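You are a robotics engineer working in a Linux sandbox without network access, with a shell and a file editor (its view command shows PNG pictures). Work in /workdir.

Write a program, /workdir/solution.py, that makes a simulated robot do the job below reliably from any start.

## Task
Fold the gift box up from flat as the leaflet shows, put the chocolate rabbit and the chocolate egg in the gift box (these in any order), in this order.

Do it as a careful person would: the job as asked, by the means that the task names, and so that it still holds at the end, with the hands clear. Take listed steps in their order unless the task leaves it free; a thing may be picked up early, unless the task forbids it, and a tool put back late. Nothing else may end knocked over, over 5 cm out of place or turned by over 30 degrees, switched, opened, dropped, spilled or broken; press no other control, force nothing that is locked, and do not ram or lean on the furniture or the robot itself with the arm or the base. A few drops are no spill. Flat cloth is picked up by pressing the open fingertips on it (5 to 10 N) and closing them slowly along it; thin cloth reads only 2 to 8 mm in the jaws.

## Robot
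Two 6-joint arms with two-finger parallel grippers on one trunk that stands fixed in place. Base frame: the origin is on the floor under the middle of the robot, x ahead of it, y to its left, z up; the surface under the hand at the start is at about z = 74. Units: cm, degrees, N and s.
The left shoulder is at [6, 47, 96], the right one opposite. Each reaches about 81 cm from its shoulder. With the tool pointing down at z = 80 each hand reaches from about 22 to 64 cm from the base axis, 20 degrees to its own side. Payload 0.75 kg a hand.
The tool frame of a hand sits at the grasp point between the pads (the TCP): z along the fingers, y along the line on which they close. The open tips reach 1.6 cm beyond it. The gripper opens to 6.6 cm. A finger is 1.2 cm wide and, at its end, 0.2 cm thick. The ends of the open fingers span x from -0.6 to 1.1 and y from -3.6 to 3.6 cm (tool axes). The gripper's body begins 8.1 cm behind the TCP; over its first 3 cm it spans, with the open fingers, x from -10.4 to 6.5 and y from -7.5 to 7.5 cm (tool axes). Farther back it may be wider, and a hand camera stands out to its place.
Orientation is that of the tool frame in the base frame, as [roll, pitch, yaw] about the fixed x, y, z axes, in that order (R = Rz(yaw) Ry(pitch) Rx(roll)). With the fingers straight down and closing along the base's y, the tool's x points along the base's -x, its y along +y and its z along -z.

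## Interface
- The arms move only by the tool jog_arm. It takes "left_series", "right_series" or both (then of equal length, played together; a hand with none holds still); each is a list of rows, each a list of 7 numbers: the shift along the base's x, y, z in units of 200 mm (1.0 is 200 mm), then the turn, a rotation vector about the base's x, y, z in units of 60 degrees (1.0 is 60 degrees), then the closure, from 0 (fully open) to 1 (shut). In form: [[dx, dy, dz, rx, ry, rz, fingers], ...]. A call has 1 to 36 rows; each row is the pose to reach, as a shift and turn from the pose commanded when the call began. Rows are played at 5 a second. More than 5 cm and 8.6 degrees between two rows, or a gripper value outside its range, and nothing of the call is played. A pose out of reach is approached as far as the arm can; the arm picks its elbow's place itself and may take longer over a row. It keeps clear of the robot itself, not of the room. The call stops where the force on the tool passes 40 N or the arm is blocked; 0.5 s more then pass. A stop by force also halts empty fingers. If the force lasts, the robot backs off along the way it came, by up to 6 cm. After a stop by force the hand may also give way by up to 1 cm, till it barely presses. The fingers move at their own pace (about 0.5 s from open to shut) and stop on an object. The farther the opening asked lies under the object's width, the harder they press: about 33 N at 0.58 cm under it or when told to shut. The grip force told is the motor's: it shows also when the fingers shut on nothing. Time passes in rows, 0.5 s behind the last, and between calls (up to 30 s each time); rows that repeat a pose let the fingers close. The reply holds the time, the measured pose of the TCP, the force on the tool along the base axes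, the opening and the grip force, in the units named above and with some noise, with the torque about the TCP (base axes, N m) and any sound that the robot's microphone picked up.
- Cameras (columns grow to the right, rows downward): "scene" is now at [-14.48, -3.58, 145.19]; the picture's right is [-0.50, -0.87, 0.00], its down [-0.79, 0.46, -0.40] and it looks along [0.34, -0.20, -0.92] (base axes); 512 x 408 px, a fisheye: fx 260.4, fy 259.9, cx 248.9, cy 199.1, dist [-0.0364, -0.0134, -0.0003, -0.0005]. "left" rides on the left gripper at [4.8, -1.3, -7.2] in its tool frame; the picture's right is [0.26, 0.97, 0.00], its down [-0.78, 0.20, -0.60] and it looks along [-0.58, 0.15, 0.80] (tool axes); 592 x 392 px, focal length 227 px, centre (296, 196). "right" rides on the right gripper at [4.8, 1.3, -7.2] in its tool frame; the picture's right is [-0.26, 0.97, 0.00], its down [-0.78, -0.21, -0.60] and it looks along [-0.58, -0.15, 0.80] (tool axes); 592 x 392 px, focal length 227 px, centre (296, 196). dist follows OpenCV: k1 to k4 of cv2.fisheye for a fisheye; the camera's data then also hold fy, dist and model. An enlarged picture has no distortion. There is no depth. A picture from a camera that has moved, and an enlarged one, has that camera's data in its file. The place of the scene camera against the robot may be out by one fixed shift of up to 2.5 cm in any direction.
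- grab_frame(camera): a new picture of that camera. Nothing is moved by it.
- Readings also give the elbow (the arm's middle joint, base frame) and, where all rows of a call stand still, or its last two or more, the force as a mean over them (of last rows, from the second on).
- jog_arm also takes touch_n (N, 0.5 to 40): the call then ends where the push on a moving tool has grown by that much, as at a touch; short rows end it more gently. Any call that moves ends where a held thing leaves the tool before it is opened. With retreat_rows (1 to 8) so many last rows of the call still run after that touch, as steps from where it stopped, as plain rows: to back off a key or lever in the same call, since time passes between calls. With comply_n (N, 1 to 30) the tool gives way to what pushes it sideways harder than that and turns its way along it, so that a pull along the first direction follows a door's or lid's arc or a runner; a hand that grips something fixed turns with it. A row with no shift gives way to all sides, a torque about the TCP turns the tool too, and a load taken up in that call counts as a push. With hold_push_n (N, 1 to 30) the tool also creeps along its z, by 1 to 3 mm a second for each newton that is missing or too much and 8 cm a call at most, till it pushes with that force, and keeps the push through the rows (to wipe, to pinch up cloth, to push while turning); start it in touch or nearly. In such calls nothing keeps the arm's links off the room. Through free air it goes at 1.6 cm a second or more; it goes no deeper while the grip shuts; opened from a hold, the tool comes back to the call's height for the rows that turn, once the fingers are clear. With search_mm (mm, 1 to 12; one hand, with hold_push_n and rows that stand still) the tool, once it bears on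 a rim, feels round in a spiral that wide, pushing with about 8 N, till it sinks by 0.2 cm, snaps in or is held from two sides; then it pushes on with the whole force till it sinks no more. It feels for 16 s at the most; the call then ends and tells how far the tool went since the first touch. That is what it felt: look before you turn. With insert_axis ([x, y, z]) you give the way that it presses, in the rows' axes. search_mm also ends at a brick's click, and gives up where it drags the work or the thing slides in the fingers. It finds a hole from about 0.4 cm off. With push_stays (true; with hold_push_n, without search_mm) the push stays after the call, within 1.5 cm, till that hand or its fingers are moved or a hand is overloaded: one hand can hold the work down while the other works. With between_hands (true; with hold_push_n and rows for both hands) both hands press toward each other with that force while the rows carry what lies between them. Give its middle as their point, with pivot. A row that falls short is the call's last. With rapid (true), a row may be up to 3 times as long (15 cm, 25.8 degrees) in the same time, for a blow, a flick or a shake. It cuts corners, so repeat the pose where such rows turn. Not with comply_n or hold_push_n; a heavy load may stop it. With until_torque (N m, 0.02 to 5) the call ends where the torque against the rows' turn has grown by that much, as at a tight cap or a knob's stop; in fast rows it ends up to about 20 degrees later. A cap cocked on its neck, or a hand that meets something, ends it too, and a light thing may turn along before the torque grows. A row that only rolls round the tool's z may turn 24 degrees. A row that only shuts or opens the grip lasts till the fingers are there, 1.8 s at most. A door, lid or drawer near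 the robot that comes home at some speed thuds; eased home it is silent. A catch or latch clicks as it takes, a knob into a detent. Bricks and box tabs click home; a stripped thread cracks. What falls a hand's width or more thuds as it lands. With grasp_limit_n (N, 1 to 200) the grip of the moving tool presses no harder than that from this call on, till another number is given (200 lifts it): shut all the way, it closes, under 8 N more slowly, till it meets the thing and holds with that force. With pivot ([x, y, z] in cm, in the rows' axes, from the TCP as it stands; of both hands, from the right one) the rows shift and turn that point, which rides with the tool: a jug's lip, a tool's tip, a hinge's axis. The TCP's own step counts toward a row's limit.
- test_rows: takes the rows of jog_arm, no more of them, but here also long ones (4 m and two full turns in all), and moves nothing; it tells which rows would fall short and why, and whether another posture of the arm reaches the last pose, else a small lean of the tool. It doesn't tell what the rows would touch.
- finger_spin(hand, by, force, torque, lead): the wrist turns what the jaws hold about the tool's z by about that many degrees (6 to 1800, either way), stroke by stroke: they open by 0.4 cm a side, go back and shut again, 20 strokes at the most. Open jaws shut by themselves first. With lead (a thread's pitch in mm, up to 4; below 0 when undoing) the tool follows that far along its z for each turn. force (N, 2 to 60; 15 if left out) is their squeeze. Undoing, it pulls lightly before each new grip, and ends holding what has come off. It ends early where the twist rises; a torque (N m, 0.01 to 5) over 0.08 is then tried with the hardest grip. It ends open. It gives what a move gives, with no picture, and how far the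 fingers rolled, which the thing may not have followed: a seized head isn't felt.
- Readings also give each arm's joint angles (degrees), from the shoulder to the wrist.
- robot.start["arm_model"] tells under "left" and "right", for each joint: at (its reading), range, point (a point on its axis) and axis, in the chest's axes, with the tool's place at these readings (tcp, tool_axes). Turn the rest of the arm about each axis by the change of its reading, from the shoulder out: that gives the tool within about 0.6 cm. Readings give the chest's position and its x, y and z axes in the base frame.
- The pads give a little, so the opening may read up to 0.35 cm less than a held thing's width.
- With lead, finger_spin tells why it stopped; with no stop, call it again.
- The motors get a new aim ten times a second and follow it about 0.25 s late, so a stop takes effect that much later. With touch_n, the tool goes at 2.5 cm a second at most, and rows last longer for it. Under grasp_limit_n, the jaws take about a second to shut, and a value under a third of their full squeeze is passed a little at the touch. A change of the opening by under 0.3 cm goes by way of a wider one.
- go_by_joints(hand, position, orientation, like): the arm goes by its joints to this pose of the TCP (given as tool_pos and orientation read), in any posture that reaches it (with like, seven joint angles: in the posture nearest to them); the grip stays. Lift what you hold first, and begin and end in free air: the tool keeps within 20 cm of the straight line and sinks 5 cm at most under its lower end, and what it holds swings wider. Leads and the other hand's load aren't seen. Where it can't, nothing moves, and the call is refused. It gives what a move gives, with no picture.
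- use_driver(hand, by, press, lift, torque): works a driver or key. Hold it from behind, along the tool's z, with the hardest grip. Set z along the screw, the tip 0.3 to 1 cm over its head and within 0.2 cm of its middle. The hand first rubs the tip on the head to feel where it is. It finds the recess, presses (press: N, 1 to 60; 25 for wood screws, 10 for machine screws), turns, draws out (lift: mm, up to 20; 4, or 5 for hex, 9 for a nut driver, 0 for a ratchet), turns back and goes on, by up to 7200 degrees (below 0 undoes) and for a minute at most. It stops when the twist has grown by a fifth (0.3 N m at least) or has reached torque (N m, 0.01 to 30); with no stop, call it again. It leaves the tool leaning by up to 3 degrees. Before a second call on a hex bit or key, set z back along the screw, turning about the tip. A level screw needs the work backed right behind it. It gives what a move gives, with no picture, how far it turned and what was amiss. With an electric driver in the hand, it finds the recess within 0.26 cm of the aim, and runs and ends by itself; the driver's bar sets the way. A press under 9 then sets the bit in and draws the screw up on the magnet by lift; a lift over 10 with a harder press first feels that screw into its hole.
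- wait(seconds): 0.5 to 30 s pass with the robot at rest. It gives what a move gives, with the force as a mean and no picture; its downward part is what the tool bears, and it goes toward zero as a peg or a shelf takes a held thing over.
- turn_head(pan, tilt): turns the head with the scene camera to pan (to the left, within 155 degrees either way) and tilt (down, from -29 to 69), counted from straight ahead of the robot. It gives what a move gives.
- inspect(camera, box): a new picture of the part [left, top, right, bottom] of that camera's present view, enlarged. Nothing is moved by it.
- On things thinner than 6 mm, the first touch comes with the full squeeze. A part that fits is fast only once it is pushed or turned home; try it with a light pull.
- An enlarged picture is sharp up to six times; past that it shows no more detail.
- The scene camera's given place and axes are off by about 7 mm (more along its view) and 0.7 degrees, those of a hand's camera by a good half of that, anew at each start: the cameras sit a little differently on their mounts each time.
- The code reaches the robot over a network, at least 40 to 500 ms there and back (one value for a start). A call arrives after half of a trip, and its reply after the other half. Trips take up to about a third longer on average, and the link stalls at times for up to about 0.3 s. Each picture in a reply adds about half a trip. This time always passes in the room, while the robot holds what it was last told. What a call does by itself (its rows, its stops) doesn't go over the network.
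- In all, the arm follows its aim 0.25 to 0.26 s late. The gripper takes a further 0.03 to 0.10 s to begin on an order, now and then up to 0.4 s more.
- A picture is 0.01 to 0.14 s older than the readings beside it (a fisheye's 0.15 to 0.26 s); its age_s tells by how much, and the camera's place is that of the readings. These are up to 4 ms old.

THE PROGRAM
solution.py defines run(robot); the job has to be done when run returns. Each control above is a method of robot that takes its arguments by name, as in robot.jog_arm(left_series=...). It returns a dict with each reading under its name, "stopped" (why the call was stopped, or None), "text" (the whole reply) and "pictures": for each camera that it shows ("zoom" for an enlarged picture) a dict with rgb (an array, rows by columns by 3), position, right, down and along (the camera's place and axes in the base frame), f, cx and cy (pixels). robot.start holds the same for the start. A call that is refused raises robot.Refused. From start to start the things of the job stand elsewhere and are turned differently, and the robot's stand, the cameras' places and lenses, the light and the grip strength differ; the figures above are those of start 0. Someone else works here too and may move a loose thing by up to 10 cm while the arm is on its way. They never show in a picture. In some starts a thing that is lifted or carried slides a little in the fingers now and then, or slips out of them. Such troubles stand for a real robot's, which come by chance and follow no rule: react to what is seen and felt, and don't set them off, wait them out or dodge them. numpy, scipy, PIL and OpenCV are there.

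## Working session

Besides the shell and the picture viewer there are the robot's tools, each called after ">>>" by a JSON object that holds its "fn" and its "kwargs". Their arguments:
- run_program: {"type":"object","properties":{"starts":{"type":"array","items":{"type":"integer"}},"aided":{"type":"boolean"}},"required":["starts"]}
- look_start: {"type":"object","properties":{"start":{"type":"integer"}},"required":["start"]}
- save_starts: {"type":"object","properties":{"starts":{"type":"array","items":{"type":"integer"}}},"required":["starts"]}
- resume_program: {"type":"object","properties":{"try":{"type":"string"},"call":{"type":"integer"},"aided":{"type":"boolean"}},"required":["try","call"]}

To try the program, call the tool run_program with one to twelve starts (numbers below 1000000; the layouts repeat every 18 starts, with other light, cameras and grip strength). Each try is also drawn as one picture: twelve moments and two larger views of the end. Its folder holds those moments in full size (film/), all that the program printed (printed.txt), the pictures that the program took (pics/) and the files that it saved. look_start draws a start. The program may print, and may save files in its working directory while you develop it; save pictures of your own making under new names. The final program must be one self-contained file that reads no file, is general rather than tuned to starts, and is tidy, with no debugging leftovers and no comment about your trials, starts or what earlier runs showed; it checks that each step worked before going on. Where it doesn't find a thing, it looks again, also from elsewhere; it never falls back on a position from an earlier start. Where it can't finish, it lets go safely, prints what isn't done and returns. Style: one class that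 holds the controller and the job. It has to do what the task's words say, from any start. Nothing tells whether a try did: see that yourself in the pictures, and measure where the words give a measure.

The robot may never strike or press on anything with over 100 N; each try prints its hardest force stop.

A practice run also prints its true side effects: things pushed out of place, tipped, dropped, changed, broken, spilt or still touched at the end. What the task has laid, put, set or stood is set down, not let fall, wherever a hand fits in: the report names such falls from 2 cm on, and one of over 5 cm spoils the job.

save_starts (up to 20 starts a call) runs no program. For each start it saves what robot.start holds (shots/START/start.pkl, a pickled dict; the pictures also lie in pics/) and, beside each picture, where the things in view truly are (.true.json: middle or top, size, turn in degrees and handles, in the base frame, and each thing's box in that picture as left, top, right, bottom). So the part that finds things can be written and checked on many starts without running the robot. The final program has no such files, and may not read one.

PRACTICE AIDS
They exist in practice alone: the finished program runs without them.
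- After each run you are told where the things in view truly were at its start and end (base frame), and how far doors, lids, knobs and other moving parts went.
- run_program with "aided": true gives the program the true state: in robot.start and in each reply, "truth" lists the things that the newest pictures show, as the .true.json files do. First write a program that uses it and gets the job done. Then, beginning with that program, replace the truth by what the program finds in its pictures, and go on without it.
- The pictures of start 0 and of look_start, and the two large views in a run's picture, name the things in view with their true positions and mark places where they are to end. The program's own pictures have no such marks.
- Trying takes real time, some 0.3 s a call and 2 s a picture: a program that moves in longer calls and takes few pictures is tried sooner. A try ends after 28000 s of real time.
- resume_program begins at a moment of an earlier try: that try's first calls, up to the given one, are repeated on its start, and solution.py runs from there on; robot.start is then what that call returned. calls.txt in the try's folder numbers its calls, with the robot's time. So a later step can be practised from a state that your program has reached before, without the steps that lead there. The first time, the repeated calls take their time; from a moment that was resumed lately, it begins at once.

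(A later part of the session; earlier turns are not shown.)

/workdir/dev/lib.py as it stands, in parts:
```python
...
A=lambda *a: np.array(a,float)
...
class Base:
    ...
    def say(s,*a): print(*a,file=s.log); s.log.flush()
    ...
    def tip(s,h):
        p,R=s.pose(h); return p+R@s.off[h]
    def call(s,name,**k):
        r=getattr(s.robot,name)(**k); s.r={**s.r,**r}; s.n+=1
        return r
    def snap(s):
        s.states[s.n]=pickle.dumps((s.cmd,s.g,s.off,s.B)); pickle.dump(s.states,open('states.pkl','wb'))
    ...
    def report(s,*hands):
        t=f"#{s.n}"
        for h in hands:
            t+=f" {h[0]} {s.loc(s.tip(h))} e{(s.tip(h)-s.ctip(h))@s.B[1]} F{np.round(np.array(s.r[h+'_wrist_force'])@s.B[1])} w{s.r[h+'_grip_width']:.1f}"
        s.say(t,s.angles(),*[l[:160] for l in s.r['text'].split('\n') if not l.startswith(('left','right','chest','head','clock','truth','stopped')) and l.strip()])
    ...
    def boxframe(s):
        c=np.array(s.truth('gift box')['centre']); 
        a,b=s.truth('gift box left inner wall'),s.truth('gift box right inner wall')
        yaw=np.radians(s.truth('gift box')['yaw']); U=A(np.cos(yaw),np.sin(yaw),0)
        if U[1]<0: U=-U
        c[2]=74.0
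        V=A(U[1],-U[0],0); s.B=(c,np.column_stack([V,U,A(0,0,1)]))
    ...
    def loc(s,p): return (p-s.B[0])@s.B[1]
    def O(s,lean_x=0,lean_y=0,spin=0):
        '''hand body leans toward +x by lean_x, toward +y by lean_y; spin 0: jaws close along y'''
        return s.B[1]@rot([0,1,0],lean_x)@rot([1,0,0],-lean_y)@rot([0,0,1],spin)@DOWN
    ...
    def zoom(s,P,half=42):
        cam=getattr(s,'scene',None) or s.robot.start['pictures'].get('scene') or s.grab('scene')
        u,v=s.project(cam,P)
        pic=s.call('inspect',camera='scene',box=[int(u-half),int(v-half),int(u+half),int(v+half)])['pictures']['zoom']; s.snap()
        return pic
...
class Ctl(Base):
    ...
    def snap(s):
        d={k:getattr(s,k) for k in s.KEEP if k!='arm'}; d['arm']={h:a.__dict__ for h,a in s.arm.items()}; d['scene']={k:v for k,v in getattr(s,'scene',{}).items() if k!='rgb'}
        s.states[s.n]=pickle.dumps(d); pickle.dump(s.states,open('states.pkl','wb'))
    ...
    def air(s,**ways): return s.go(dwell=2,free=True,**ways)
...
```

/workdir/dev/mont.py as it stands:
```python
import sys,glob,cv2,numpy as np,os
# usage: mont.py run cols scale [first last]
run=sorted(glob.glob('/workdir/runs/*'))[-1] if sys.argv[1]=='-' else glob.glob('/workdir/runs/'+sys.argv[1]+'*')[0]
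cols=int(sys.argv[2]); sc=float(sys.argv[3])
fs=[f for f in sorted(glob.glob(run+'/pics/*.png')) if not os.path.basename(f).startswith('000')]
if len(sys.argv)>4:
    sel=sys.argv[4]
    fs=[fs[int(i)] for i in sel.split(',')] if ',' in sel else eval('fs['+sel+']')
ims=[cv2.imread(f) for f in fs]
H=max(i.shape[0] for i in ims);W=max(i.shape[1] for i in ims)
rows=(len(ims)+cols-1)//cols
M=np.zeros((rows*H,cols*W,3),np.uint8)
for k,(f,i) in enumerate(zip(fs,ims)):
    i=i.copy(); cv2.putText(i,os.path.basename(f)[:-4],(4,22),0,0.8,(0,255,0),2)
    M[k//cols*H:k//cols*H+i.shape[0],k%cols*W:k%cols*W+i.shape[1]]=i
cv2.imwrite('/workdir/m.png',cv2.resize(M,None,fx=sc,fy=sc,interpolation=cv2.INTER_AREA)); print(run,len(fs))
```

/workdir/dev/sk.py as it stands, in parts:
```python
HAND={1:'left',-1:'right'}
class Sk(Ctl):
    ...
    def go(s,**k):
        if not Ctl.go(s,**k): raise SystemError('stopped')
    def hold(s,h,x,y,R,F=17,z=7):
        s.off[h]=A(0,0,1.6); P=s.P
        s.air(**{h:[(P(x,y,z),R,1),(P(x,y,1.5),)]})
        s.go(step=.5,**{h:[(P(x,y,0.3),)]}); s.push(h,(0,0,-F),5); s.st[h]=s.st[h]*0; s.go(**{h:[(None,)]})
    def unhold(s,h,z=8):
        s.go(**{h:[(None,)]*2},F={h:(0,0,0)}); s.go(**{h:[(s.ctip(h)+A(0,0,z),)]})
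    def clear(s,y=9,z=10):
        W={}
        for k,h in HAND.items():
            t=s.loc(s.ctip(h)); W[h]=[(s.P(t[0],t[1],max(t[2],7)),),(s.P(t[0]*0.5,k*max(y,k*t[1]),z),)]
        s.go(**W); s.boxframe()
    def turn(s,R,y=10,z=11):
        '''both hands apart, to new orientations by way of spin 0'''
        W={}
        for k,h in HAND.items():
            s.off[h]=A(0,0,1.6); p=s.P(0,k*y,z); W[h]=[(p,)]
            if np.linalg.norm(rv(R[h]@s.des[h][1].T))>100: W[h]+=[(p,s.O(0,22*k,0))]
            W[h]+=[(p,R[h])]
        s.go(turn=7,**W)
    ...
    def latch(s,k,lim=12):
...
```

```bash
cd /workdir; cat dev/sk.py; cat dev/e7.py; cat dev/show.sh
```

```text
HAND={1:'left',-1:'right'}
class Sk(Ctl):
    def drag(s,c,yaw=0):
        s.boxframe(); P=s.P; O=s.O
        for h in s.off: s.off[h]=A(0,0,1.6)
        R={k:rot([1,0,0],-20*k)@DOWN for k in HAND}
        s.air(**{HAND[k]:[(P(0,11.7*k,10),R[k],1),(P(0,11.7*k,1.5),)] for k in HAND})
        s.go(step=.5,**{HAND[k]:[(P(0,11.7*k,0.3),)] for k in HAND})
        s.go(**{h:[(None,)]*3 for h in s.off},F={h:(0,0,-8) for h in s.off},load=('left','right'))
        c0,R0=s.B; a=rv(rot([0,0,1],yaw)@R0.T)[2]; c=A(*c,74); n=int(max(np.linalg.norm(c-c0),abs(a)*0.2)/1.0)+1
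        s.go(**{HAND[k]:[(c0+(c-c0)*t+rot([0,0,1],a*t)@R0@A(0,11.7*k,0.3),) for t in np.linspace(0,1,n+1)[1:]] for k in HAND},dwell=2)
        s.go(**{h:[(None,)]*2 for h in s.off},F={h:(0,0,0) for h in s.off})
        s.go(**{h:[(s.ctip(h)+A(0,0,4),)] for h in s.off})
        s.boxframe()
    def go(s,**k):
        if not Ctl.go(s,**k): raise SystemError('stopped')
    def hold(s,h,x,y,R,F=17,z=7):
        s.off[h]=A(0,0,1.6); P=s.P
        s.air(**{h:[(P(x,y,z),R,1),(P(x,y,1.5),)]})
        s.go(step=.5,**{h:[(P(x,y,0.3),)]}); s.push(h,(0,0,-F),5); s.st[h]=s.st[h]*0; s.go(**{h:[(None,)]})
    def unhold(s,h,z=8):
        s.go(**{h:[(None,)]*2},F={h:(0,0,0)}); s.go(**{h:[(s.ctip(h)+A(0,0,z),)]})
    def clear(s,y=9,z=10):
        W={}
        for k,h in HAND.items():
            t=s.loc(s.ctip(h)); W[h]=[(s.P(t[0],t[1],max(t[2],7)),),(s.P(t[0]*0.5,k*max(y,k*t[1]),z),)]
        s.go(**W); s.boxframe()
    def turn(s,R,y=10,z=11):
        '''both hands apart, to new orientations by way of spin 0'''
        W={}
        for k,h in HAND.items():
            s.off[h]=A(0,0,1.6); p=s.P(0,k*y,z); W[h]=[(p,)]
            if np.linalg.norm(rv(R[h]@s.des[h][1].T))>100: W[h]+=[(p,s.O(0,22*k,0))]
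            W[h]+=[(p,R[h])]
        s.go(turn=7,**W)
    def slide(s,h,d):
        s.go(**{h:[(None,)]*2},F={h:(0,0,-8)}); s.go(step=1,dwell=2,**{h:[(s.ctip(h)+A(*d,0),)]}); s.unhold(h,3); s.boxframe()
    def crease(s,e,N=9,top=36,up=0):
        """pin wall -e, lift by the edge of wall e"""
        P=s.P; O=s.O; Y=0.8*e; h,o=HAND[e],HAND[-e]
        R=O(10*e,25*e,-90*e); s.turn({h:R,o:O(0,-22*e,-90*e)}); s.off[h]=A(0.6,3.3,1.6)
        s.air(**{h:[(P(12.1*e,Y+2*e,8),R,0),(P(12.1*e,Y,1.5),)]})
        s.hold(o,-7.6*e,-Y,O(0,-22*e,-90*e),z=4,F=17)
        def arc(th,z0): t=np.radians(th); return P(e*(-6.15+16.95*np.cos(t)),Y,z0+16.95*np.sin(t))
        def F(th): t=np.radians(th-6); return (-N*e*np.cos(t),0,-N*np.sin(t))
        s.go(step=.5,**{h:[(P(12.1*e,Y,0),)]}); z0=s.loc(s.tip(h))[2]
        s.go(step=.5,**{h:[(P(10.8*e,Y,z0-0.1),)]},F={h:(-4*e,0,-2)})
        s.go(step=1,**{h:[(arc(0,z0+d),) for d in (-0.1,-0.05,0,0.05)],o:[(None,)]*3},F={h:(-N*e,0,-1),o:(0.3*N*e,0,-17)})
        s.go(step=1,**{h:[(arc(t,z0),) for t in (1,2,3.5,5,7,9)]},F={h:F(9)})
        s.go(step=1,**{h:[(arc(t,z0),) for t in np.arange(11,22,2.5)]},F={h:F(21)})
        s.go(step=1,**{h:[(arc(t,z0),) for t in np.arange(24,top+1,3)]},F={h:F(top)},dwell=1)
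        s.zoom(P(0,0,4),60)
        s.go(step=2,**{h:[(arc(t,z0),) for t in np.arange(top-4,17,-4)]},F={h:(-3*e,0,0)})
        s.go(step=1,**{h:[(P(12.1*e,Y,4),)],o:[(None,)]},F={h:(0,0,0),o:(0,0,-10)})
        s.unhold(o,4); s.clear()
    def fold(s,e,rest=12):
        P=s.P; O=s.O; Y=3.0*e; h,o=HAND[e],HAND[-e]
        R=O(11*e,28*e,-90*e); s.turn({h:R,o:O(0,-22*e,-90*e)}); s.off[h]=A(0.6,3.3,1.6)
        s.air(**{h:[(P(12*e,Y+2*e,8),R,0),(P(12*e,Y,1.5),)]})
        s.hold(o,-0.7*e,-1.5*e,O(0,-22*e,-90*e),z=7,F=17)
        def face(th,r=3.1):
            t=np.radians(th); c,n=np.cos(t),np.sin(t); return P(e*(6.15+r*c+0.2*n),Y,0.15+r*n-0.2*c)
        s.go(step=0.6,**{h:[(P(11.8*e,Y,0.2),),(P(10.8*e,Y,0.2),)]})
        s.go(step=0.7,**{h:[(P(e*(6+4.85*np.cos(t)),Y,4.85*np.sin(t)-d),) for t,d in zip(np.radians((15,20)),(0.85,0.9))],o:[(None,)]},F={h:(-6*e,0,1),o:(2*e,0,-17)})
        s.go(step=0.7,**{h:[(P(e*(6+4.85*np.cos(t)),Y,4.85*np.sin(t)-d),) for t,d in zip(np.radians((30,40,50,60,70)),(1.0,1.1,1.2,1.4,1.5))]},F={h:(-4*e,0,0)})
        s.go(step=0.7,**{h:[(face(t),) for t in range(90,141,10)]},F={h:(-3*e,0,-4)},dwell=3)
        s.go(step=0.7,**{h:[(face(148,3.4),)]},F={h:(-2*e,0,-4.5)},dwell=2)
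        for i in range(s.X.get('waits',0)): s.call('wait',seconds=30); s.snap(); s.report(h)
        for i in range(s.X.get('reps',0)):
            s.go(step=1,**{h:[(face(t),) for t in range(130,59,-10)]},F={h:(0,0,0)},dwell=2)
            s.go(step=1,**{h:[(face(t),) for t in range(70,141,10)]},F={h:(-3*e,0,-4)})
            s.go(step=0.7,**{h:[(face(148,3.4),)]},F={h:(-2*e,0,-4.5)},dwell=2)
        s.go(step=1,**{h:[(face(t),) for t in range(130,79,-10)]+[(P(9*e,Y,3.5),)],o:[(None,)]},F={h:(0,0,0),o:(0,0,-10)})
        s.go(**{h:[(P(9*e,Y+2*e,8),)]})
        s.unhold(o,7); s.clear()
    def ears(s,k):
        P=s.P; O=s.O; h,o=HAND[k],HAND[-k]; w=3.6; g=1-w/6.6
        s.turn({h:O(0,20*k,90*k),o:O(0,-20*k,-90*k)})
        s.go(**{h:[(P(6,12.8*k,9),None,g)]})
        s.hold(o,0,-3*k,O(0,-20*k,-90*k),z=8,F=17)
        for e in (1,-1):
            s.off[h]=A(0,-w/2*e*k,1.6)
            Q=lambda x,y,z,l:(P(x*e,y*k,z),O(l*e,15*k,90*k),g)
            s.air(**{h:[Q(9.3,12.8,8,0),Q(9.3,12.8,1.4,0)]})
            for seg in (((6.3,12.9,14),),((4.2,12.2,14),),((2.9,10.3,8),),((2.9,8,0),(4,6.3,-6)),((5.1,5.8,-8),)):
                s.go(step=1,turn=3,dwell=1,**{h:[Q(x,y,1.4,l) for x,y,l in seg]})
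            s.zoom(P(0,7*k,2),35)
            s.go(step=1.5,**{h:[Q(4,6.5,1.5,-5),Q(2.9,8.5,1.6,0),Q(2.9,11.5,2,0),Q(2.9,12.5,8,0)]})
        s.unhold(o,7); s.clear()
    def upright(s,k):
        P=s.P; O=s.O; h,o=HAND[k],HAND[-k]; w=4.5; g=1-w/6.6
        s.turn({h:O(0,20*k,90*k),o:O(0,-20*k,-90*k)})
        s.hold(o,0,-3*k,O(0,-20*k,-90*k),z=8,F=17)
        for e in (1,-1):
            s.off[h]=A(0,-w/2*e*k,1.6); Q=lambda x,z:(P(x*e,4*k,z),O(0,15*k,90*k),g)
            s.go(**{h:[Q(9.8,8),Q(9.8,3.5)]}); s.go(step=1,dwell=1,**{h:[Q(6.4,3.5)]}); s.go(**{h:[Q(8.5,3.5),Q(8.5,8)]})
        s.unhold(o,7); s.clear()
    def flap(s,k,N=6):
        P=s.P; O=s.O; h,o=HAND[k],HAND[-k]; R=O(0,10*k,0)
        s.turn({h:R,o:O(0,-22*k,-90*k)},y=12); s.off[h]=A(0.25,3.3*k,1.6)
        s.air(**{h:[(P(0,20.6*k,9),R,0),(P(0,20.6*k,1.5),)]})
        s.hold(o,0,-3*k,O(0,-22*k,-90*k),z=8,F=17)
        Y=lambda l,*a:{h:[(P(0,k*y,z0+z),O(0,l*k,0)) for y,z in a]}
        s.go(step=.5,**{h:[(P(0,20.6*k,0),)]}); z0=s.loc(s.tip(h))[2]
        s.go(step=.5,**Y(10,(19.2,-0.1)),F={h:(0,-4*k,-2)})
        s.go(step=1,**Y(10,(19.2,-0.1),(19.2,-0.05),(19.2,0),(19.2,0.05)),F={h:(0,-N*k,-1)})
        s.go(step=1,**Y(10,(19.2,0.25),(19.2,0.5),(19.15,0.85),(19.1,1.4),(19,1.9),(18.8,2.4)),F={h:(0,-N*k,-0.5)})
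        s.go(step=.7,**Y(10,(18.4,3.1),(17.5,3.7)),F={h:(0,-3*k,0)})
        if s.truth('gift box left wall top' if k>0 else 'gift box right wall top')['now']<3: raise SystemError('no lift')
        s.go(step=.7,**Y(10,(16,3.8)),F={h:(0,-1*k,0)})
        s.go(step=.7,**Y(10,(14.5,3.6)))
        s.go(step=.7,**Y(10,(13.2,3.4)))
        s.go(step=.7,**Y(10,(12.2,2.7)),F={h:(0,-1*k,-1)},dwell=1)
        s.go(step=1.5,**Y(15,(13.2,3.6),(17,3.6),(17,1)),F={h:(0,0,0)})
        s.zoom(P(0,9*k,4),40)
        s.go(step=.5,**Y(15,(16,0)))
        s.go(step=.5,**Y(15,(14.3,0)),F={h:(0,-4*k,-1)})
        s.go(step=1,**Y(15,(14.3,0),(14.3,0.1),(14.25,0.3),(14.2,0.6),(14.1,1.0),(13.9,1.5)),F={h:(0,-N*k,0)})
        s.go(step=.5,turn=3,**Y(30,(12.8,1.9)),F={h:(0,-2*k,0)})
        s.go(step=.7,**Y(30,(11.7,2.6),(11,3.3)))
        s.go(step=.7,**Y(30,(10.3,3.5)),dwell=2)
        s.zoom(P(0,9*k,4),40)
        s.go(**{h:[(P(0,k*16,3.5),),(P(0,k*21,6),)]},F={h:(0,0,0)})
        s.zoom(P(0,9*k,4),40)
    def roll(s,k):
        P=s.P; O=s.O; h,o=HAND[k],HAND[-k]
        s.off[h]=A(0.25,0,1.6)
        def Q(y,z,lean,w):
            l=np.radians(lean); return (P(0,k*(y+w/2*np.cos(l)),z-w/2*np.sin(l)),O(0,lean*k,0),1-w/6.6)
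        s.air(**{h:[Q(15.5,10,33,4.4),Q(14.5,6.3,33,4.4)]})
        for y,z in ((10.5,6.3),(8.5,6.0),(7.2,5.5),(6.3,5.1),(5.9,4.8)):
            s.go(step=1,dwell=1,**{h:[Q(y,z,33,4.4)]})
        s.zoom(P(0,9*k,4),40)
        for b in (15,30,45,60,75,90):
            t=np.radians(b); y=8.45-2.8*np.cos(t)-0.1*np.sin(t); z=4.85-2.8*np.sin(t)+0.2*np.cos(t); lean=min(30,(90-b)*0.45)
            s.go(step=0.6,turn=3,dwell=1,**{h:[Q(y,z,lean,(9.65-y)/np.cos(np.radians(lean)))]})
            if b==45: s.zoom(P(0,9*k,4),40)
        s.go(**{h:[(None,None,1)]*4})
        s.zoom(P(0,9*k,4),40)
        s.go(**{h:[(None,None,0.55)]*3}); s.go(**{h:[(s.ctip(h)+A(0,0,8),)]})
    def press(s,k,F=10):
        P=s.P; O=s.O; h=HAND[k]; s.off[h]=A(0.25,0,1.6); R=O(0,20*k,0)
        s.air(**{h:[(P(0,16*k,8),R,1),(P(0,14.5*k,6.5),)]})
        for y,z in ((10.5,6.5),(8.5,6.1),(7.3,5.5),(7,5)):
            s.go(step=1,dwell=1,**{h:[(P(0,y*k,z),)]})
        s.push(h,(0,0,-F),4); s.st[h]=s.st[h]*0; s.go(**{h:[(None,)]})
    def flap2(s,k,N=7):
        P=s.P; O=s.O; h,o=HAND[k],HAND[-k]; R=O(0,10*k,0); w=3.3; g=1-w/6.6
        s.turn({h:R,o:O(0,-22*k,-90*k)},y=12); s.off[h]=A(0.25,w/2*k,1.6)
        s.air(**{h:[(P(0,20.6*k,9),R,g),(P(0,20.6*k,1.5),)]})
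        s.hold(o,0,-5*k,O(0,-22*k,-90*k),z=8,F=17)
        Y=lambda l,*a:{h:[(P(0,k*y,z0+z),O(0,l*k,0)) for y,z in a]}
        s.go(step=.5,**{h:[(P(0,20.6*k,0),)]}); z0=s.loc(s.tip(h))[2]
        s.go(step=.5,**Y(10,(19.2,-0.1)),F={h:(0,-4*k,-2)})
        s.go(step=1,**Y(10,(19.2,-0.1),(19.2,-0.05),(19.2,0),(19.2,0.05)),F={h:(0,-N*k,-1)})
        y0=k*s.loc(s.tip(h))[1]; T=np.radians((2,5,9,14,20,27,34,41,48,55,60))
        s.go(step=1,dwell=10,**{h:[(P(0,k*(y0-4.85+4.85*np.cos(t)),z0+4.85*np.sin(t)),) for t in T]},F={h:[(0,-N*k*np.cos(t-.1),-N*np.sin(t-.1)) for t in T]})
        s.go(**Y(10,(19,4.5)),F={h:(0,0,0)})
        s.go(step=1.5,**Y(15,(21,3),(20.3,0.3)))
        s.go(step=.7,**Y(15,(17.5,0.3),(16.2,1.7)),F={h:(0,-1*k,0)})
        s.go(step=.7,**Y(10,(15.2,1.9)),F={h:(0,-1*k,0)})
        s.zoom(P(0,12*k,3),30)
        def at(y,z,lean,d=1.1):
            l=np.radians(lean); return (P(0,k*(y+d*np.sin(l)),z+d*np.cos(l)),O(0,lean*k,0))
        if s.truth('gift box left wall top' if k>0 else 'gift box right wall top')['now']<-10: raise SystemError('no lift')
        for w in (2.4,1.5,0.7):
            s.off[h]=A(0.25,w/2*k,1.6); s.go(**{h:[(P(0,15.1*k,z0+1.9),None,1-w/6.6)]})
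        s.off[h]=A(0.25,0,1.6)
        s.go(**{h:[(None,None,1)]*4},opt=dict(grasp_limit_n=200))
        def on(th,lean,r):
            t,l=np.radians((th,lean)); return (P(0,k*(9.3+4.85*np.cos(t)+r*np.sin(l)),0.15+4.85*np.sin(t)+r*np.cos(l)),O(0,lean*k,0))
        s.go(turn=4,**{h:[on(0,0,1.7)]},F={h:(0,-5*k,-3)},dwell=1)
        s.go(turn=4,**{h:[on(0,-25,1.7)]},F={h:(0,-6*k,-1)},dwell=15)
        r=np.clip(np.linalg.norm((s.loc(s.tip(h))*A(0,k,1)-A(0,14.15,0.15))),1.2,2.5)
        s.go(step=1,**{h:[on(t,-22,r) for t in (10,20,30,40,50,60,68)]},F={h:(0,-2*k,0)},dwell=15)
        s.go(step=1,**{h:[on(t,l,r) for t,l in ((55,-15),(42,-8))]},F={h:(0,0,0)})
        s.go(**{h:[(None,None,0.6)]*2}); s.go(**{h:[(P(0,12.5*k,10.5),),(P(0,18*k,11),O(0,20*k,0))]})
        s.zoom(P(0,12*k,3),30)
    def roll2(s,k):
        P=s.P; O=s.O; h,o=HAND[k],HAND[-k]
        s.off[h]=A(0.25,0,1.6)
        def Q(y,z,lean,w):
            l=np.radians(lean); return (P(0,k*(y+w/2*np.cos(l)),z-w/2*np.sin(l)),O(0,lean*k,0),1-w/6.6)
        def T(y,z,lean,yo=9.6): return Q(y,z,lean,(yo-y)/np.cos(np.radians(lean)))
        s.air(**{h:[Q(16.5,9,42,2.8),Q(15.5,6.1,42,2.8)]})
        for y,z in ((11,6.1),(9,6.1),(7.5,5.9)): s.go(step=1,dwell=1,**{h:[Q(y,z,42,2.8)]})
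        s.go(step=.5,**{h:[Q(7.5,5.1,42,2.8)]},F={h:(0,0,-7)},dwell=3)
        s.zoom(P(0,9*k,4),30)
        s.go(step=.6,turn=3,**{h:[T(6.7,4.7,36),T(6.0,4.3,28)]},F={h:(0,0,-3)},dwell=1)
        for y,z,l in ((5.6,3.3,20),(5.9,2.4,15),(6.5,1.7,10),(7.1,1.5,5)):
            s.go(step=0.6,turn=3,dwell=1,**{h:[T(y,z,l)]},F={h:(0,0,-2)})
    def latch(s,k,lim=12):
        P=s.P; O=s.O; h=HAND[k]
        for i in range(3):
            s.g[h]=1; Ctl.go(s,step=0.09,**{h:[(P(0,8.9*k,0.8),O(0,0,0),1)]},opt=dict(grasp_limit_n=lim)); n=s.r['text'].count('click')
            s.go(**{h:[(None,None,0.65)]*3}); n+=s.r['text'].count('click')
            if n: break
            s.go(**{h:[(P(0,8.7*k,2.0),)]},F={h:(0,0,0)})
        else: raise SystemError('no click')
        s.go(**{h:[(s.ctip(h)+A(0,0,8),)]},F={h:(0,0,0)})
def run(robot):
    s=Sk(robot,('056',150)); s.boxframe(); P=s.P; O=s.O
    try:
        s.flap2(1); s.roll2(1); s.latch(1)
        s.unhold('right',8); s.clear(); s.flap2(-1); s.roll2(-1); s.latch(-1); s.unhold('left',8); s.zoom(P(0,0,2))
    except SystemError as e: s.say('ERR',e)
#!/bin/bash
cd /workdir; R=$(ls -d runs/* | tail -1); echo $R; cut -c1-${W:-260} $R/log.txt | sed -e 's/\[ */[/g' -e 's/  */ /g' -e 's/ \]/]/g' -e 's/, 74.1\]/]/' | tail -${N:-200}; tail -5 $R/printed.txt | cut -c1-300
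rm -f m.png; [ $# -gt 0 ] && python3 dev/mont.py - "$@"
```

```bash
cd /workdir
cat >> dev/sk.py <<'E'
    def flap3(s,k,N=7):
        P=s.P; O=s.O; h,o=HAND[k],HAND[-k]; R=O(0,10*k,0)
        s.turn({h:R,o:O(0,-22*k,-90*k)},y=12); s.off[h]=A(0.25,3.3*k,1.6)
        s.air(**{h:[(P(0,20.6*k,9),R,0),(P(0,20.6*k,1.5),)]})
        s.hold(o,0,-5*k,O(0,-22*k,-90*k),z=8,F=17)
        Y=lambda l,*a:{h:[(P(0,k*y,z0+z),O(0,l*k,0)) for y,z in a]}
        s.go(step=.5,**{h:[(P(0,20.6*k,0),)]}); z0=s.loc(s.tip(h))[2]
        s.go(step=.5,**Y(10,(19.2,-0.1)),F={h:(0,-4*k,-2)})
        s.go(step=1,**Y(10,(19.2,-0.1),(19.2,-0.05),(19.2,0),(19.2,0.05)),F={h:(0,-N*k,-1)})
        y0=k*s.loc(s.tip(h))[1]; T=np.radians((2,5,9,14,20,27,34,41,48,55,60))
        s.go(step=1,dwell=10,**{h:[(P(0,k*(y0-4.85+4.85*np.cos(t)),z0+4.85*np.sin(t)),) for t in T]},F={h:[(0,-N*k*np.cos(t-.1),-N*np.sin(t-.1)) for t in T]})
        s.go(**Y(10,(19,4.5)),F={h:(0,0,0)})
        s.go(step=1.5,**Y(22,(21,3),(20.3,0.3)))
        s.go(step=.7,**Y(22,(17.8,0.5),(16.8,1.9)),F={h:(0,-1*k,0)})
        def face(th,r=3.0):
            t=np.radians(th); return (14.15+r*np.cos(t)+0.15*np.sin(t),0.15+r*np.sin(t)-0.15*np.cos(t))
        s.go(step=.7,**Y(22,*map(face,(60,75,90))),F={h:(0,-3*k,0)})
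        s.go(step=.7,**Y(22,*map(face,(105,120,135))),F={h:(0,-2*k,-3)},dwell=2)
        s.go(step=.7,**Y(22,*map(face,(145,152))),F={h:(0,-1.5*k,-4)},dwell=2)
        s.call('wait',seconds=8); s.snap(); s.report(h)
        s.zoom(P(0,11*k,2),30)
        s.go(step=1,**Y(22,*map(face,(135,120,105,90)),(16,3)),F={h:(0,0,0)})
        s.off[h]=A(0.25,0,1.6)
        s.go(**{h:[(P(0,14.15*k,5),O(0,10*k,0),0.4)]})
        s.air(**{h:[(P(0,14.15*k,2.2),O(0,0,0),0.4)]})
        s.go(**{h:[(None,None,1)]*4},opt=dict(grasp_limit_n=200))
        def on(th,lean,r=2.05):
            t,l=np.radians((th,lean)); return (P(0,k*(9.3+4.85*np.cos(t)+r*np.sin(l)),0.15+4.85*np.sin(t)+r*np.cos(l)),O(0,lean*k,0))
        s.go(step=1,**{h:[on(t,-t*0.5) for t in (8,16,24,32,40)]},F={h:(0,-1*k,3)},dwell=10)
        s.go(step=1,**{h:[on(t,-t*0.5) for t in (32,24)]},F={h:(0,0,0)})
        s.go(**{h:[(None,None,0.2)]*3})
    def roll3(s,k):
        P=s.P; O=s.O; h,o=HAND[k],HAND[-k]
        s.off[h]=A(0.25,0,1.6)
        def U(y,z,lean,w):
            l=np.radians(lean); return (P(0,k*(y-w/2*np.cos(l)),z+w/2*np.sin(l)),O(0,lean*k,0),1-w/6.6)
        s.go(**{h:[U(15.5,4,10,6.6),U(15.8,2,33,6.6)]}); s.air(**{h:[U(15.5,0.5,33,6.6)]})
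        s.go(step=.7,**{h:[U(13.2,0.5,33,6.6),U(12.4,1.5,33,6.6)]},F={h:(0,-2*k,1)})
        s.go(step=.7,**{h:[U(9.3+3.4*np.cos(t)+0.2*np.sin(t),0.15+3.4*np.sin(t)-0.2*np.cos(t),33,6.6) for t in np.radians((40,50,60,70,78))]},F={h:(0,-3*k,0)},dwell=1)
        s.go(step=.3,**{h:[U(9.65,3.3,33,6.6)]},dwell=3)
        s.zoom(P(0,9*k,4),30)
        def close(*knots,F=(0,0,0)):
            way=[]; g=s.g[h]
            for y,z,l in knots:
                w=(9.65-y)/np.cos(np.radians(l)); p,R,g1=U(9.65,z-w*np.sin(np.radians(l)),l,w); way+=[(p,R,g),(p,R,g1)]; g=g1
            s.go(**{h:way},F={h:F},dwell=1)
        close((4.6,6.4,33),(5.1,6.0,33),(5.5,5.5,33),F=(0,-1*k,0))
        close((5.75,4.9,32),F=(0,0,-3))
        close((5.7,4.2,25),F=(0,0,-4))
        close((5.8,3.5,20),F=(0,0,-4))
        s.zoom(P(0,9*k,4),30)
        close((6.1,2.8,17),(6.5,2.3,13),F=(0,0,-3))
        close((7.0,1.9,9),(7.5,1.7,5),F=(0,0,-2))
E
cat > dev/e7.py <<'E'
def run(robot):
    s=Sk(robot,('056',150)); s.boxframe(); P=s.P; O=s.O
    try:
        s.flap3(1); s.roll3(1); s.latch(1)
        s.unhold('right',8); s.clear(); s.flap3(-1); s.roll3(-1); s.latch(-1); s.unhold('left',8); s.zoom(P(0,0,2))
    except SystemError as e: s.say('ERR',e)
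E
cat dev/lib.py dev/sk.py dev/e7.py > solution.py; ls runs | tail -5; pip list 2>/dev/null | head -30
```

```text
055_start0
056_start0
057_start0
058_start0
059_start0
```

>>> {"fn": "resume_program", "kwargs": {"try": "056_start0", "call": 150, "aided": true}}

```text
start 0: the program ran to its end; ended at 473 s after 47 calls; force stops 0; side effects: favour is still touched; favour left side is still touched; favour left roll is still touched; favour left inner is still touched; picture: runs/060_start0/film.png
truly, at the start (base frame, cm): gift box middle [39.7, -4.1, 74.1], turned -96.0 degrees; chocolate rabbit middle [58.6, 19.6, 77.9], turned 77.0 degrees; gift box inside top [40.1, -4.1, 74.3], turned -96.0 degrees; chocolate egg middle [34.7, -43.0, 75.5], turned 110.0 degrees; gift box left front ear middle [32.5, 8.4, 74.1], turned to 0.0 degrees (shut 90.0, open 0.0); gift box left wall top middle [41.2, 10.3, 74.1], turned to 0.0 degrees (shut 90.0, open 0.0); gift box left outer wall middle [40.9, 7.6, 74.1], turned to 0.0 degrees (shut 90.0, open 0.0); gift box left inner wall middle [41.5, 13.0, 74.1], turned to 0.0 degrees (shut 90.0, open 0.0); gift box right inner wall middle [37.8, -21.1, 74.1], turned to 0.0 degrees (shut 90.0, open 0.0); gift box right wall top middle [38.1, -18.5, 74.1], turned to 0.0 degrees (shut 90.0, open 0.0); gift box front wall middle [31.1, -3.2, 74.1], turned to 0.0 degrees (shut 90.0, open 0.0); gift box right back ear middle [46.8, -16.6, 74.1], turned to 0.0 degrees (shut 90.0, open 0.0); gift box left back ear middle [49.3, 6.7, 74.1], turned to 0.0 degrees (shut 90.0, open 0.0); gift box right outer wall middle [38.4, -15.7, 74.1], turned to 0.0 degrees (shut 90.0, open 0.0); gift box right front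 ear middle [30.0, -14.8, 74.1], turned to 0.0 degrees (shut 90.0, open 0.0); gift box back wall middle [48.2, -5.0, 74.1], turned to -0.0 degrees (shut 90.0, open 0.0)
truly, at the end (base frame, cm): gift box middle [37.4, 4.3, 74.3], turned -86.0 degrees; chocolate rabbit middle [58.6, 19.6, 77.9], turned 77.0 degrees; gift box inside top [37.8, 4.3, 74.4], turned -86.0 degrees; chocolate egg middle [34.7, -43.0, 75.5], turned 110.0 degrees; gift box left outer wall middle [36.7, 14.4, 76.7], turned to 68.9 degrees (shut 90.0, open 0.0); gift box left inner wall middle [36.8, 13.0, 79.9], turned to 84.5 degrees (shut 90.0, open 0.0); gift box left wall top middle [36.7, 15.3, 79.2], turned to 16.9 degrees (shut 90.0, open 0.0); gift box left front ear middle [33.1, 13.1, 77.0], turned to 86.9 degrees (shut 90.0, open 0.0); gift box right front ear middle [34.3, -5.2, 76.7], turned to 85.7 degrees (shut 90.0, open 0.0); gift box right back ear middle [42.2, -5.3, 76.9], turned to 71.8 degrees (shut 90.0, open 0.0); gift box right outer wall middle [38.2, -7.5, 74.2], turned to 1.0 degrees (shut 90.0, open 0.0); gift box front wall middle [31.0, 3.8, 76.7], turned to 82.9 degrees (shut 90.0, open 0.0); gift box back wall middle [44.1, 4.7, 76.6], turned to 77.3 degrees (shut 90.0, open 0.0); gift box right wall top middle [38.4, -10.2, 74.2], turned to 0.5 degrees (shut 90.0, open 0.0); gift box right inner wall middle [38.6, -12.9, 74.2], turned to -0.0 degrees (shut 90.0, open 0.0); leaflet middle [69.3, -11.6, 87.3], turned -99.0 degrees
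truly, parts that move: gift box left front ear turns from 90 (shut) to 0 (open) degrees: 0 at the start, 0 to 89.3 on the way, 86.9 at the end; gift box left wall top turns from 90 (shut) to 0 (open) degrees: 0 at the start, 0 to 40.3 on the way, 16.9 at the end; gift box left outer wall turns from 90 (shut) to 0 (open) degrees: 0 at the start, -0.1 to 88.8 on the way, 68.9 at the end; gift box left inner wall turns from 90 (shut) to 0 (open) degrees: 0 at the start, -0.1 to 85 on the way, 84.5 at the end; gift box right inner wall turns from 90 (shut) to 0 (open) degrees: 0 at the start, 0 to 0 on the way, -0 at the end; gift box right wall top turns from 90 (shut) to 0 (open) degrees: 0 at the start, 0 to 0.6 on the way, 0.5 at the end; gift box front wall turns from 90 (shut) to 0 (open) degrees: 0 at the start, 0 to 83.5 on the way, 82.9 at the end; gift box right back ear turns from 90 (shut) to 0 (open) degrees: 0 at the start, 0 to 71.8 on the way, 71.8 at the end
```

```bash
cd /workdir; W=170 dev/show.sh 4 0.5
```

```text
runs/060_start0
#151 l [0.1 11.9 10.9] e[0.1 -0.1 -0.1] F[-10. 11. -1.] w4.5 r [0.2 -12.1 11.3] e[0.2 -0.1 0.3] F[14. 12. -4.] w0.0 box[37.4, 4.3]-87.0,0 BW=81 FW=84 LFE=
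#152 l [-0. 20.7 1.3] e[-0. 0.1 -0.2] F[3. -2. 6.] w6.6 
#153 r [0. -4.9 1.6] e[0. 0.1 0.1] F[2. -1. 5.] w0.0 
#154 r [-0. -4.9 0.5] e[-0. 0.1 0.2] F[-12. -12. 7.] w0.0 box[37.5, 4.4]-87.0,0
#155 r [0. -4.8 0.5] e[0. 0.2 0.2] F[11. 12. 23.] w0.0 box[37.5, 4.5]-87.0,0
#156 r [0. -4.8 0.5] e[0. 0.2 0.2] F[-2. -1. 14.] w0.0 
#157 l [-0.1 20.8 -0.] e[-0.1 0.2 -0.] F[-3. 2. 12.] w6.6 
#158 l [0.1 19.4 -0.] e[0.1 0.2 0.1] F[-13. 18. 13.] w6.6 
#159 l [0.1 19.3 0.] e[0.1 0.1 -0.] F[-0. 9. -11.] w6.6 box[37.5, 4.4]-87.0,0
#160 l [0.1 17.2 4.2] e[0.1 0.3 -0.] F[-2. 8. -2.] w6.6 box[37.5, 4.3]-87.0,0 LIW=36 LWT=22
#161 l [0.1 19. 4.6] e[0.1 0. 0.1] F[11. -10. -6.] w6.6 LIW=14 LWT=6
#162 l [0.1 20.4 0.3] e[0.1 0.1 0.1] F[-6. 6. 7.] w6.6 
#163 l [0.2 16.9 1.9] e[0.2 0.1 -0.] F[-2. 3. -10.] w6.6 LIW=24 LOW=6 LWT=14
#164 l [0.2 14.6 3.] e[0.2 0.3 -0.1] F[-10. 16. 5.] w6.6 LIW=28 LOW=21 LWT=19
#165 l [-0.1 12.4 1.9] e[-0.1 0.3 -0.4] F[-8. 13. 6.] w6.6 BW=78 LIW=16 LOW=42 LWT=10
#166 l [-0.1 11.9 1.2] e[-0.1 0.3 -0.5] F[-9. 13. 6.] w6.6 
#167 l [-0.1 11.7 1.2] e[-0.1 0.1 -0.5] F[-3. 6. 6.] w6.6 LOW=45
#169 l [-0. 16.1 3.] e[-0. 0.1 0.1] F[11. -10. -7.] w6.6 LBE=75 LOW=23
#170 l [-0. 14.1 5.1] e[-0. -0. 0.1] F[-11. 10. 3.] w4.0 LOW=29
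#171 l [0. 14.2 2.1] e[0. 0. -0.1] F[-10. 12. 3.] w4.0 LIW=21 LOW=26
#172 l [-0. 14. 2.2] e[-0. -0.2 -0.] F[-9. 9. 4.] w0.3 LIW=33 LOW=20 LWT=40
#173 l [-0.1 12. 5.2] e[-0.1 -0.4 0.] F[-10. 14. -2.] w0.2 box[37.5, 4.3, 74.5]-87.0,2 LBE=79 LIW=24 LOW=55 LWT=31 ROW=2
#174 l [-0.3 12.9 4.1] e[-0.3 -0.4 -0.] F[11. -19. -11.] w0.2 box[37.4, 4.3, 74.3]-86.0,1 LOW=42 LWT=37
#175 l [-0.4 12.9 4.1] e[-0.4 -0.4 -0.] F[-1. 5. -0.] w5.3 box[37.4, 4.3]-86.0,0 LIW=18 LOW=34 LWT=21
#176 l [0. 13.2 3.6] e[0. 0.2 -0.2] F[0. -2. 4.] w6.6 LIW=17 LOW=27 LWT=19
#177 l [-0. 12.9 2.1] e[-0. 0.1 -0.2] F[-7. 8. 8.] w6.6 
#178 l [0.1 9.5 3.6] e[0.1 -0.2 0.3] F[-2. 3. -10.] w6.6 LOW=38
#179 l [0.1 7.4 5.4] e[0.1 -0. 0.1] F[-7. 10. 3.] w6.6 LBE=86 LOW=77
#180 l [0.1 6.7 5.3] e[0.1 -0.2 0.2] F[-9. 12. 7.] w6.6 LBE=89 LFE=89 LOW=88
#182 l [0.1 7.5 4.5] e[0.1 -0.1 0.3] F[-1. 0. 10.] w5.0 LIW=15 LOW=86 LWT=15
#183 l [0.2 7.8 4.2] e[0.2 0.1 0.5] F[-16. 17. 20.] w4.8 LFE=87 LIW=27 LOW=78
#184 l [0.2 8.2 3.1] e[0.2 0.5 -0.2] F[-9. 16. 12.] w4.5 box[37.5, 4.3]-86.0,0 LIW=38 LOW=66 LWT=33
#185 l [0.1 8.3 2.7] e[0.1 0.6 -0.1] F[-12. 19. 12.] w4.3 LIW=46 LOW=64
#187 l [0.1 8.4 2.2] e[0.1 0.3 0.3] F[-12. 17. 13.] w3.9 LIW=82 LOW=67 LWT=6
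#188 l [0.1 8.7 1.9] e[0.1 0.1 0.3] F[-13. 17. 10.] w3.8 box[37.5, 4.2]-86.0,0 LIW=83 LWT=11
#189 l [0.1 8.9 1.4] e[0.1 0. 0.6] F[-13. 16. 15.] w3.9 LWT=19
#190 l [0.1 8.9 1.4] e[0.1 0. 0.6] F[6. -6. 2.] w3.9 
#191 l [0. 8.9 1.6] e[0. 0.2 -0.4] F[3. -1. -14.] w3.9 box[37.4, 4.3, 74.2]-86.0,1
#192 l [0. 9. 1.3] e[0. 0.1 0.5] F[0. -2. 14.] w3.9 box[37.4, 4.3]-86.0,0
#193 l [0. 9. 1.3] e[0. 0.1 0.5] F[-5. 4. 0.] w3.9 LIW=85
#194 l [-0. 8.9 1.6] e[-0. 0.2 -0.4] F[3. -3. -12.] w3.9 box[37.4, 4.3, 74.3]-86.0,1 LWT=17
#195 l [-0. 8.9 1.3] e[-0. 0. 0.5] F[-2. 0. 15.] w3.9 box[37.4, 4.3]-86.0,0
#196 l [-0. 9. 1.3] e[-0. 0.1 0.5] F[-3. 4. 1.] w3.9 
#197 l [-0. 8.8 1.6] e[-0. 0.1 -0.4] F[1. -0. -12.] w3.9 box[37.4, 4.3, 74.3]-86.0,1
ERR no click
/workdir/runs/060_start0 3
```

```bash
cd /workdir; python3 - <<'E'
s=open('dev/sk.py').read()
a=s.index("        y0=k*s.loc(s.tip(h))[1]; T=np.radians((2,5,9,14,20,27,34,41,48,55,60))",s.index('def flap3'))
b=s.index("        s.call('wait',seconds=8)",a)
s=s[:a]+'''        y0=k*s.loc(s.tip(h))[1]; T=np.radians((2,5,9,14,20,27,34,41,48))
        s.go(step=1,dwell=10,**{h:[(P(0,k*(y0-5.2+5.2*np.cos(t)),z0+5.2*np.sin(t)),) for t in T]},F={h:[(0,-N*k*np.cos(t-.25),-N*np.sin(t-.25)) for t in T]})
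        s.go(**Y(10,(19.3,4)),F={h:(0,0,0)})
        s.go(step=1.5,**Y(10,(20.6,2.5),(20.3,0.3)))
        s.go(step=.7,**Y(10,(19.05,0.35),(18.5,1.6)),F={h:(0,-1*k,0)})
        s.go(step=.7,**Y(10,(17.7,2.7),(16.6,3.3)),F={h:(0,-2*k,0)})
        def face(th,r=3.3):
            t=np.radians(th); return (14.15+r*np.cos(t)+0.15*np.sin(t),0.15+r*np.sin(t)-0.15*np.cos(t))
        s.go(step=.7,**Y(10,(15.3,3.6),(14.3,3.5)),F={h:(0,-3*k,0)})
        s.go(step=.7,**Y(15,*map(face,(105,120))),F={h:(0,-2*k,-2)},dwell=2)
        s.go(step=.7,**Y(22,*map(face,(135,))),F={h:(0,-2*k,-3)},dwell=2)
        s.go(step=.7,**Y(22,*map(face,(145,152))),F={h:(0,-1.5*k,-4)},dwell=2)
'''+s[b:]
s=s.replace("s.go(step=1,**Y(22,*map(face,(135,120,105,90)),(16,3))","s.go(step=1,**Y(22,*map(face,(135,120,105,90)),(16,3.5))")
open('dev/sk.py','w').write(s)
E
cat > dev/e7.py <<'E'
def run(robot):
    s=Sk(robot,('056',150)); s.boxframe(); P=s.P; O=s.O
    try:
        s.flap3(1); s.roll3(1); s.latch(1)
    except SystemError as e: s.say('ERR',e)
E
cat dev/lib.py dev/sk.py dev/e7.py > solution.py
```

```text
(no output)
```

>>> {"fn": "resume_program", "kwargs": {"try": "056_start0", "call": 150, "aided": true}}

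```text
start 0: the program ran to its end; ended at 458 s after 42 calls; force stops 0; side effects: favour is still touched; favour left side is still touched; favour left roll is still touched; favour left inner is still touched; picture: runs/061_start0/film.png
truly, at the start (base frame, cm): gift box middle [39.7, -4.1, 74.1], turned -96.0 degrees; chocolate rabbit middle [58.6, 19.6, 77.9], turned 77.0 degrees; gift box inside top [40.1, -4.1, 74.3], turned -96.0 degrees; chocolate egg middle [34.7, -43.0, 75.5], turned 110.0 degrees; gift box left front ear middle [32.5, 8.4, 74.1], turned to 0.0 degrees (shut 90.0, open 0.0); gift box left wall top middle [41.2, 10.3, 74.1], turned to 0.0 degrees (shut 90.0, open 0.0); gift box left outer wall middle [40.9, 7.6, 74.1], turned to 0.0 degrees (shut 90.0, open 0.0); gift box left inner wall middle [41.5, 13.0, 74.1], turned to 0.0 degrees (shut 90.0, open 0.0); gift box right inner wall middle [37.8, -21.1, 74.1], turned to 0.0 degrees (shut 90.0, open 0.0); gift box right wall top middle [38.1, -18.5, 74.1], turned to 0.0 degrees (shut 90.0, open 0.0); gift box front wall middle [31.1, -3.2, 74.1], turned to 0.0 degrees (shut 90.0, open 0.0); gift box right back ear middle [46.8, -16.6, 74.1], turned to 0.0 degrees (shut 90.0, open 0.0); gift box left back ear middle [49.3, 6.7, 74.1], turned to 0.0 degrees (shut 90.0, open 0.0); gift box right outer wall middle [38.4, -15.7, 74.1], turned to 0.0 degrees (shut 90.0, open 0.0); gift box right front ear middle [30.0, -14.8, 74.1], turned to 0.0 degrees (shut 90.0, open 0.0); gift box back wall middle [48.2, -5.0, 74.1], turned to -0.0 degrees (shut 90.0, open 0.0)
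truly, at the end (base frame, cm): gift box middle [37.6, 4.1, 74.1], turned -88.0 degrees; chocolate rabbit middle [58.6, 19.6, 77.9], turned 77.0 degrees; gift box inside top [38.0, 4.1, 74.3], turned -88.0 degrees; chocolate egg middle [34.7, -43.0, 75.5], turned 110.0 degrees; gift box left inner wall middle [37.3, 12.4, 78.7], turned to 115.8 degrees (shut 90.0, open 0.0); gift box left outer wall middle [37.2, 14.0, 76.5], turned to 76.3 degrees (shut 90.0, open 0.0); gift box left wall top middle [37.2, 14.6, 79.2], turned to 7.1 degrees (shut 90.0, open 0.0); gift box left front ear middle [33.6, 12.9, 76.6], turned to 90.4 degrees (shut 90.0, open 0.0); gift box right front ear middle [34.4, -5.2, 76.6], turned to 86.6 degrees (shut 90.0, open 0.0); gift box right back ear middle [41.7, -5.6, 76.5], turned to 71.7 degrees (shut 90.0, open 0.0); gift box right outer wall middle [38.1, -7.6, 74.2], turned to 0.2 degrees (shut 90.0, open 0.0); gift box front wall middle [31.3, 3.8, 76.6], turned to 86.1 degrees (shut 90.0, open 0.0); gift box back wall middle [43.8, 4.4, 76.6], turned to 89.0 degrees (shut 90.0, open 0.0); gift box right wall top middle [38.3, -10.4, 74.2], turned to 0.5 degrees (shut 90.0, open 0.0); gift box right inner wall middle [38.4, -13.1, 74.2], turned to -0.0 degrees (shut 90.0, open 0.0); leaflet middle [69.3, -11.6, 87.3], turned -99.0 degrees
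truly, parts that move: gift box left front ear turns from 90 (shut) to 0 (open) degrees: 0 at the start, 0 to 91.6 on the way, 90.4 at the end; gift box left wall top turns from 90 (shut) to 0 (open) degrees: 0 at the start, -0.8 to 140.9 on the way, 7.1 at the end; gift box left outer wall turns from 90 (shut) to 0 (open) degrees: 0 at the start, 0 to 85.1 on the way, 76.3 at the end; gift box left inner wall turns from 90 (shut) to 0 (open) degrees: 0 at the start, 0 to 122.2 on the way, 115.8 at the end; gift box right inner wall turns from 90 (shut) to 0 (open) degrees: 0 at the start, 0 to 0 on the way, -0 at the end; gift box right wall top turns from 90 (shut) to 0 (open) degrees: 0 at the start, 0 to 0.6 on the way, 0.5 at the end; gift box front wall turns from 90 (shut) to 0 (open) degrees: 0 at the start, 0 to 86.1 on the way, 86.1 at the end; gift box right back ear turns from 90 (shut) to 0 (open) degrees: 0 at the start, 0 to 71.7 on the way, 71.7 at the end
```

```bash
cd /workdir; W=170 dev/show.sh 4 0.5 | tail -n +10
```

```text
#159 l [0.1 19.3 0.] e[0.1 0.1 -0.] F[0. 8. -10.] w6.6 
#160 l [0.2 17.5 3.9] e[0.2 -0.1 0.1] F[-1. 7. -7.] w6.6 box[37.5, 4.2]-87.0,0 LIW=20 LWT=31
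#161 l [0.1 19.3 4.] e[0.1 -0. 0.1] F[12. -11. -6.] w6.6 LIW=6 LWT=11
#162 l [0.1 20.3 0.4] e[0.1 0. 0.1] F[-5. 6. 6.] w6.6 
#163 l [0. 18.6 1.6] e[0. 0.1 0.1] F[-2. 4. -10.] w6.6 LIW=10 LOW=2 LWT=16
#164 l [0.2 16.7 3.2] e[0.2 0.1 -0.] F[-12. 15. 4.] w6.6 LIW=18 LOW=9 LWT=28
#165 l [0.1 14.3 3.5] e[0.1 0. -0.] F[-7. 13. 5.] w6.6 LIW=20 LWT=60
#166 l [0.1 12.8 2.9] e[0.1 0.1 -0.2] F[-9. 14. 5.] w6.6 LIW=18 LOW=4 LWT=101
#167 l [0.1 12.1 2.4] e[0.1 0.2 -0.1] F[12. -9. -6.] w6.6 LWT=118
#168 l [0. 11.5 1.6] e[0. 0.2 -0.2] F[-3. 8. 7.] w6.6 LFE=90 LOW=0 LWT=138
#169 l [0. 11.5 1.6] e[0. 0.2 -0.2] F[-3. 7. 6.] w6.6 LFE=92 LIW=15 LWT=141
#171 l [-0. 16. 3.5] e[-0. 0. 0.1] F[12. -10. -8.] w6.5 LBE=88 LFE=87 LIW=8 LWT=83
#172 l [-0. 14.2 4.9] e[-0. 0. -0.1] F[-10. 10. 3.] w4.0 
#173 l [0. 14.2 2.2] e[0. 0. -0.] F[-10. 12. 2.] w4.0 
#174 l [0. 14.1 2.2] e[0. -0. -0.] F[-7. 7. 1.] w0.2 LWT=80
#175 l [-0. 12.2 5.2] e[-0. -0.1 -0.] F[-8. 12. -0.] w0.2 box[37.5, 4.2, 74.2]-87.0,0 LIW=6 LOW=41 LWT=64
#176 l [0. 13.2 4.1] e[0. -0.1 -0.1] F[13. -17. -8.] w0.2 box[37.5, 4.2]-87.0,0 LOW=24 LWT=71
#177 l [-0. 13.2 4.1] e[-0. -0.1 -0.1] F[-5. 5. -1.] w5.3 LOW=18
#178 l [-0. 13.2 3.7] e[-0. 0.1 -0.1] F[2. -3. 4.] w6.6 
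#179 l [-0. 12.7 2.3] e[-0. -0. -0.] F[-9. 8. 7.] w6.6 
#180 l [0. 9.6 3.5] e[0. -0. 0.2] F[-2. 3. -11.] w6.6 LOW=34
#181 l [0.1 7.4 5.3] e[0.1 0. 0.1] F[-10. 12. 1.] w6.6 LOW=75
#182 l [0.1 6.8 5.4] e[0.1 -0.1 0.3] F[-9. 13. 6.] w6.6 LFE=89 LOW=85
#184 l [0.3 8.4 3.9] e[0.3 0.9 -0.3] F[-1. 10. 9.] w5.2 box[37.6, 4.1]-87.0,0 LFE=87 LIW=12 LOW=58 LWT=93
#185 l [0.3 8.3 3.7] e[0.3 0.6 -0.] F[-15. 23. 18.] w5.1 LIW=19 LWT=89
#186 l [0.2 8. 3.5] e[0.2 0.3 0.3] F[-10. 16. 15.] w5.1 BW=82 LFE=92 LIW=25 LOW=64 LWT=85
#187 l [0.3 7.9 3.1] e[0.3 0.2 0.3] F[-0. 5. 15.] w4.3 box[37.6, 4.1]-88.0,0 BW=84 LFE=87 LIW=101 LOW=70 LWT=18
#189 l [0.3 7.8 2.9] e[0.3 -0.3 0.9] F[-10. 13. 17.] w4.0 BW=88 FW=86 LFE=88 LIW=122 LOW=75 LWT=-1
#190 l [0.2 7.9 2.6] e[0.2 -0.7 1.] F[-3. 3. 14.] w3.9 
#191 l [0.3 8. 2.1] e[0.3 -0.9 1.3] F[-9. 10. 14.] w3.9 LFE=90 LIW=116 LWT=7
STOP None ["left hand out of reach, approached as far as the arm can: row 1 (row 1: the arm can't take that pose from this posture; short by 0.0 cm and 3.0 degrees)"]
#192 l [0.3 8. 2.1] e[0. 0. 0.] F[5. -4. 3.] w3.9 
ERR stopped
/workdir/runs/061_start0 3
```

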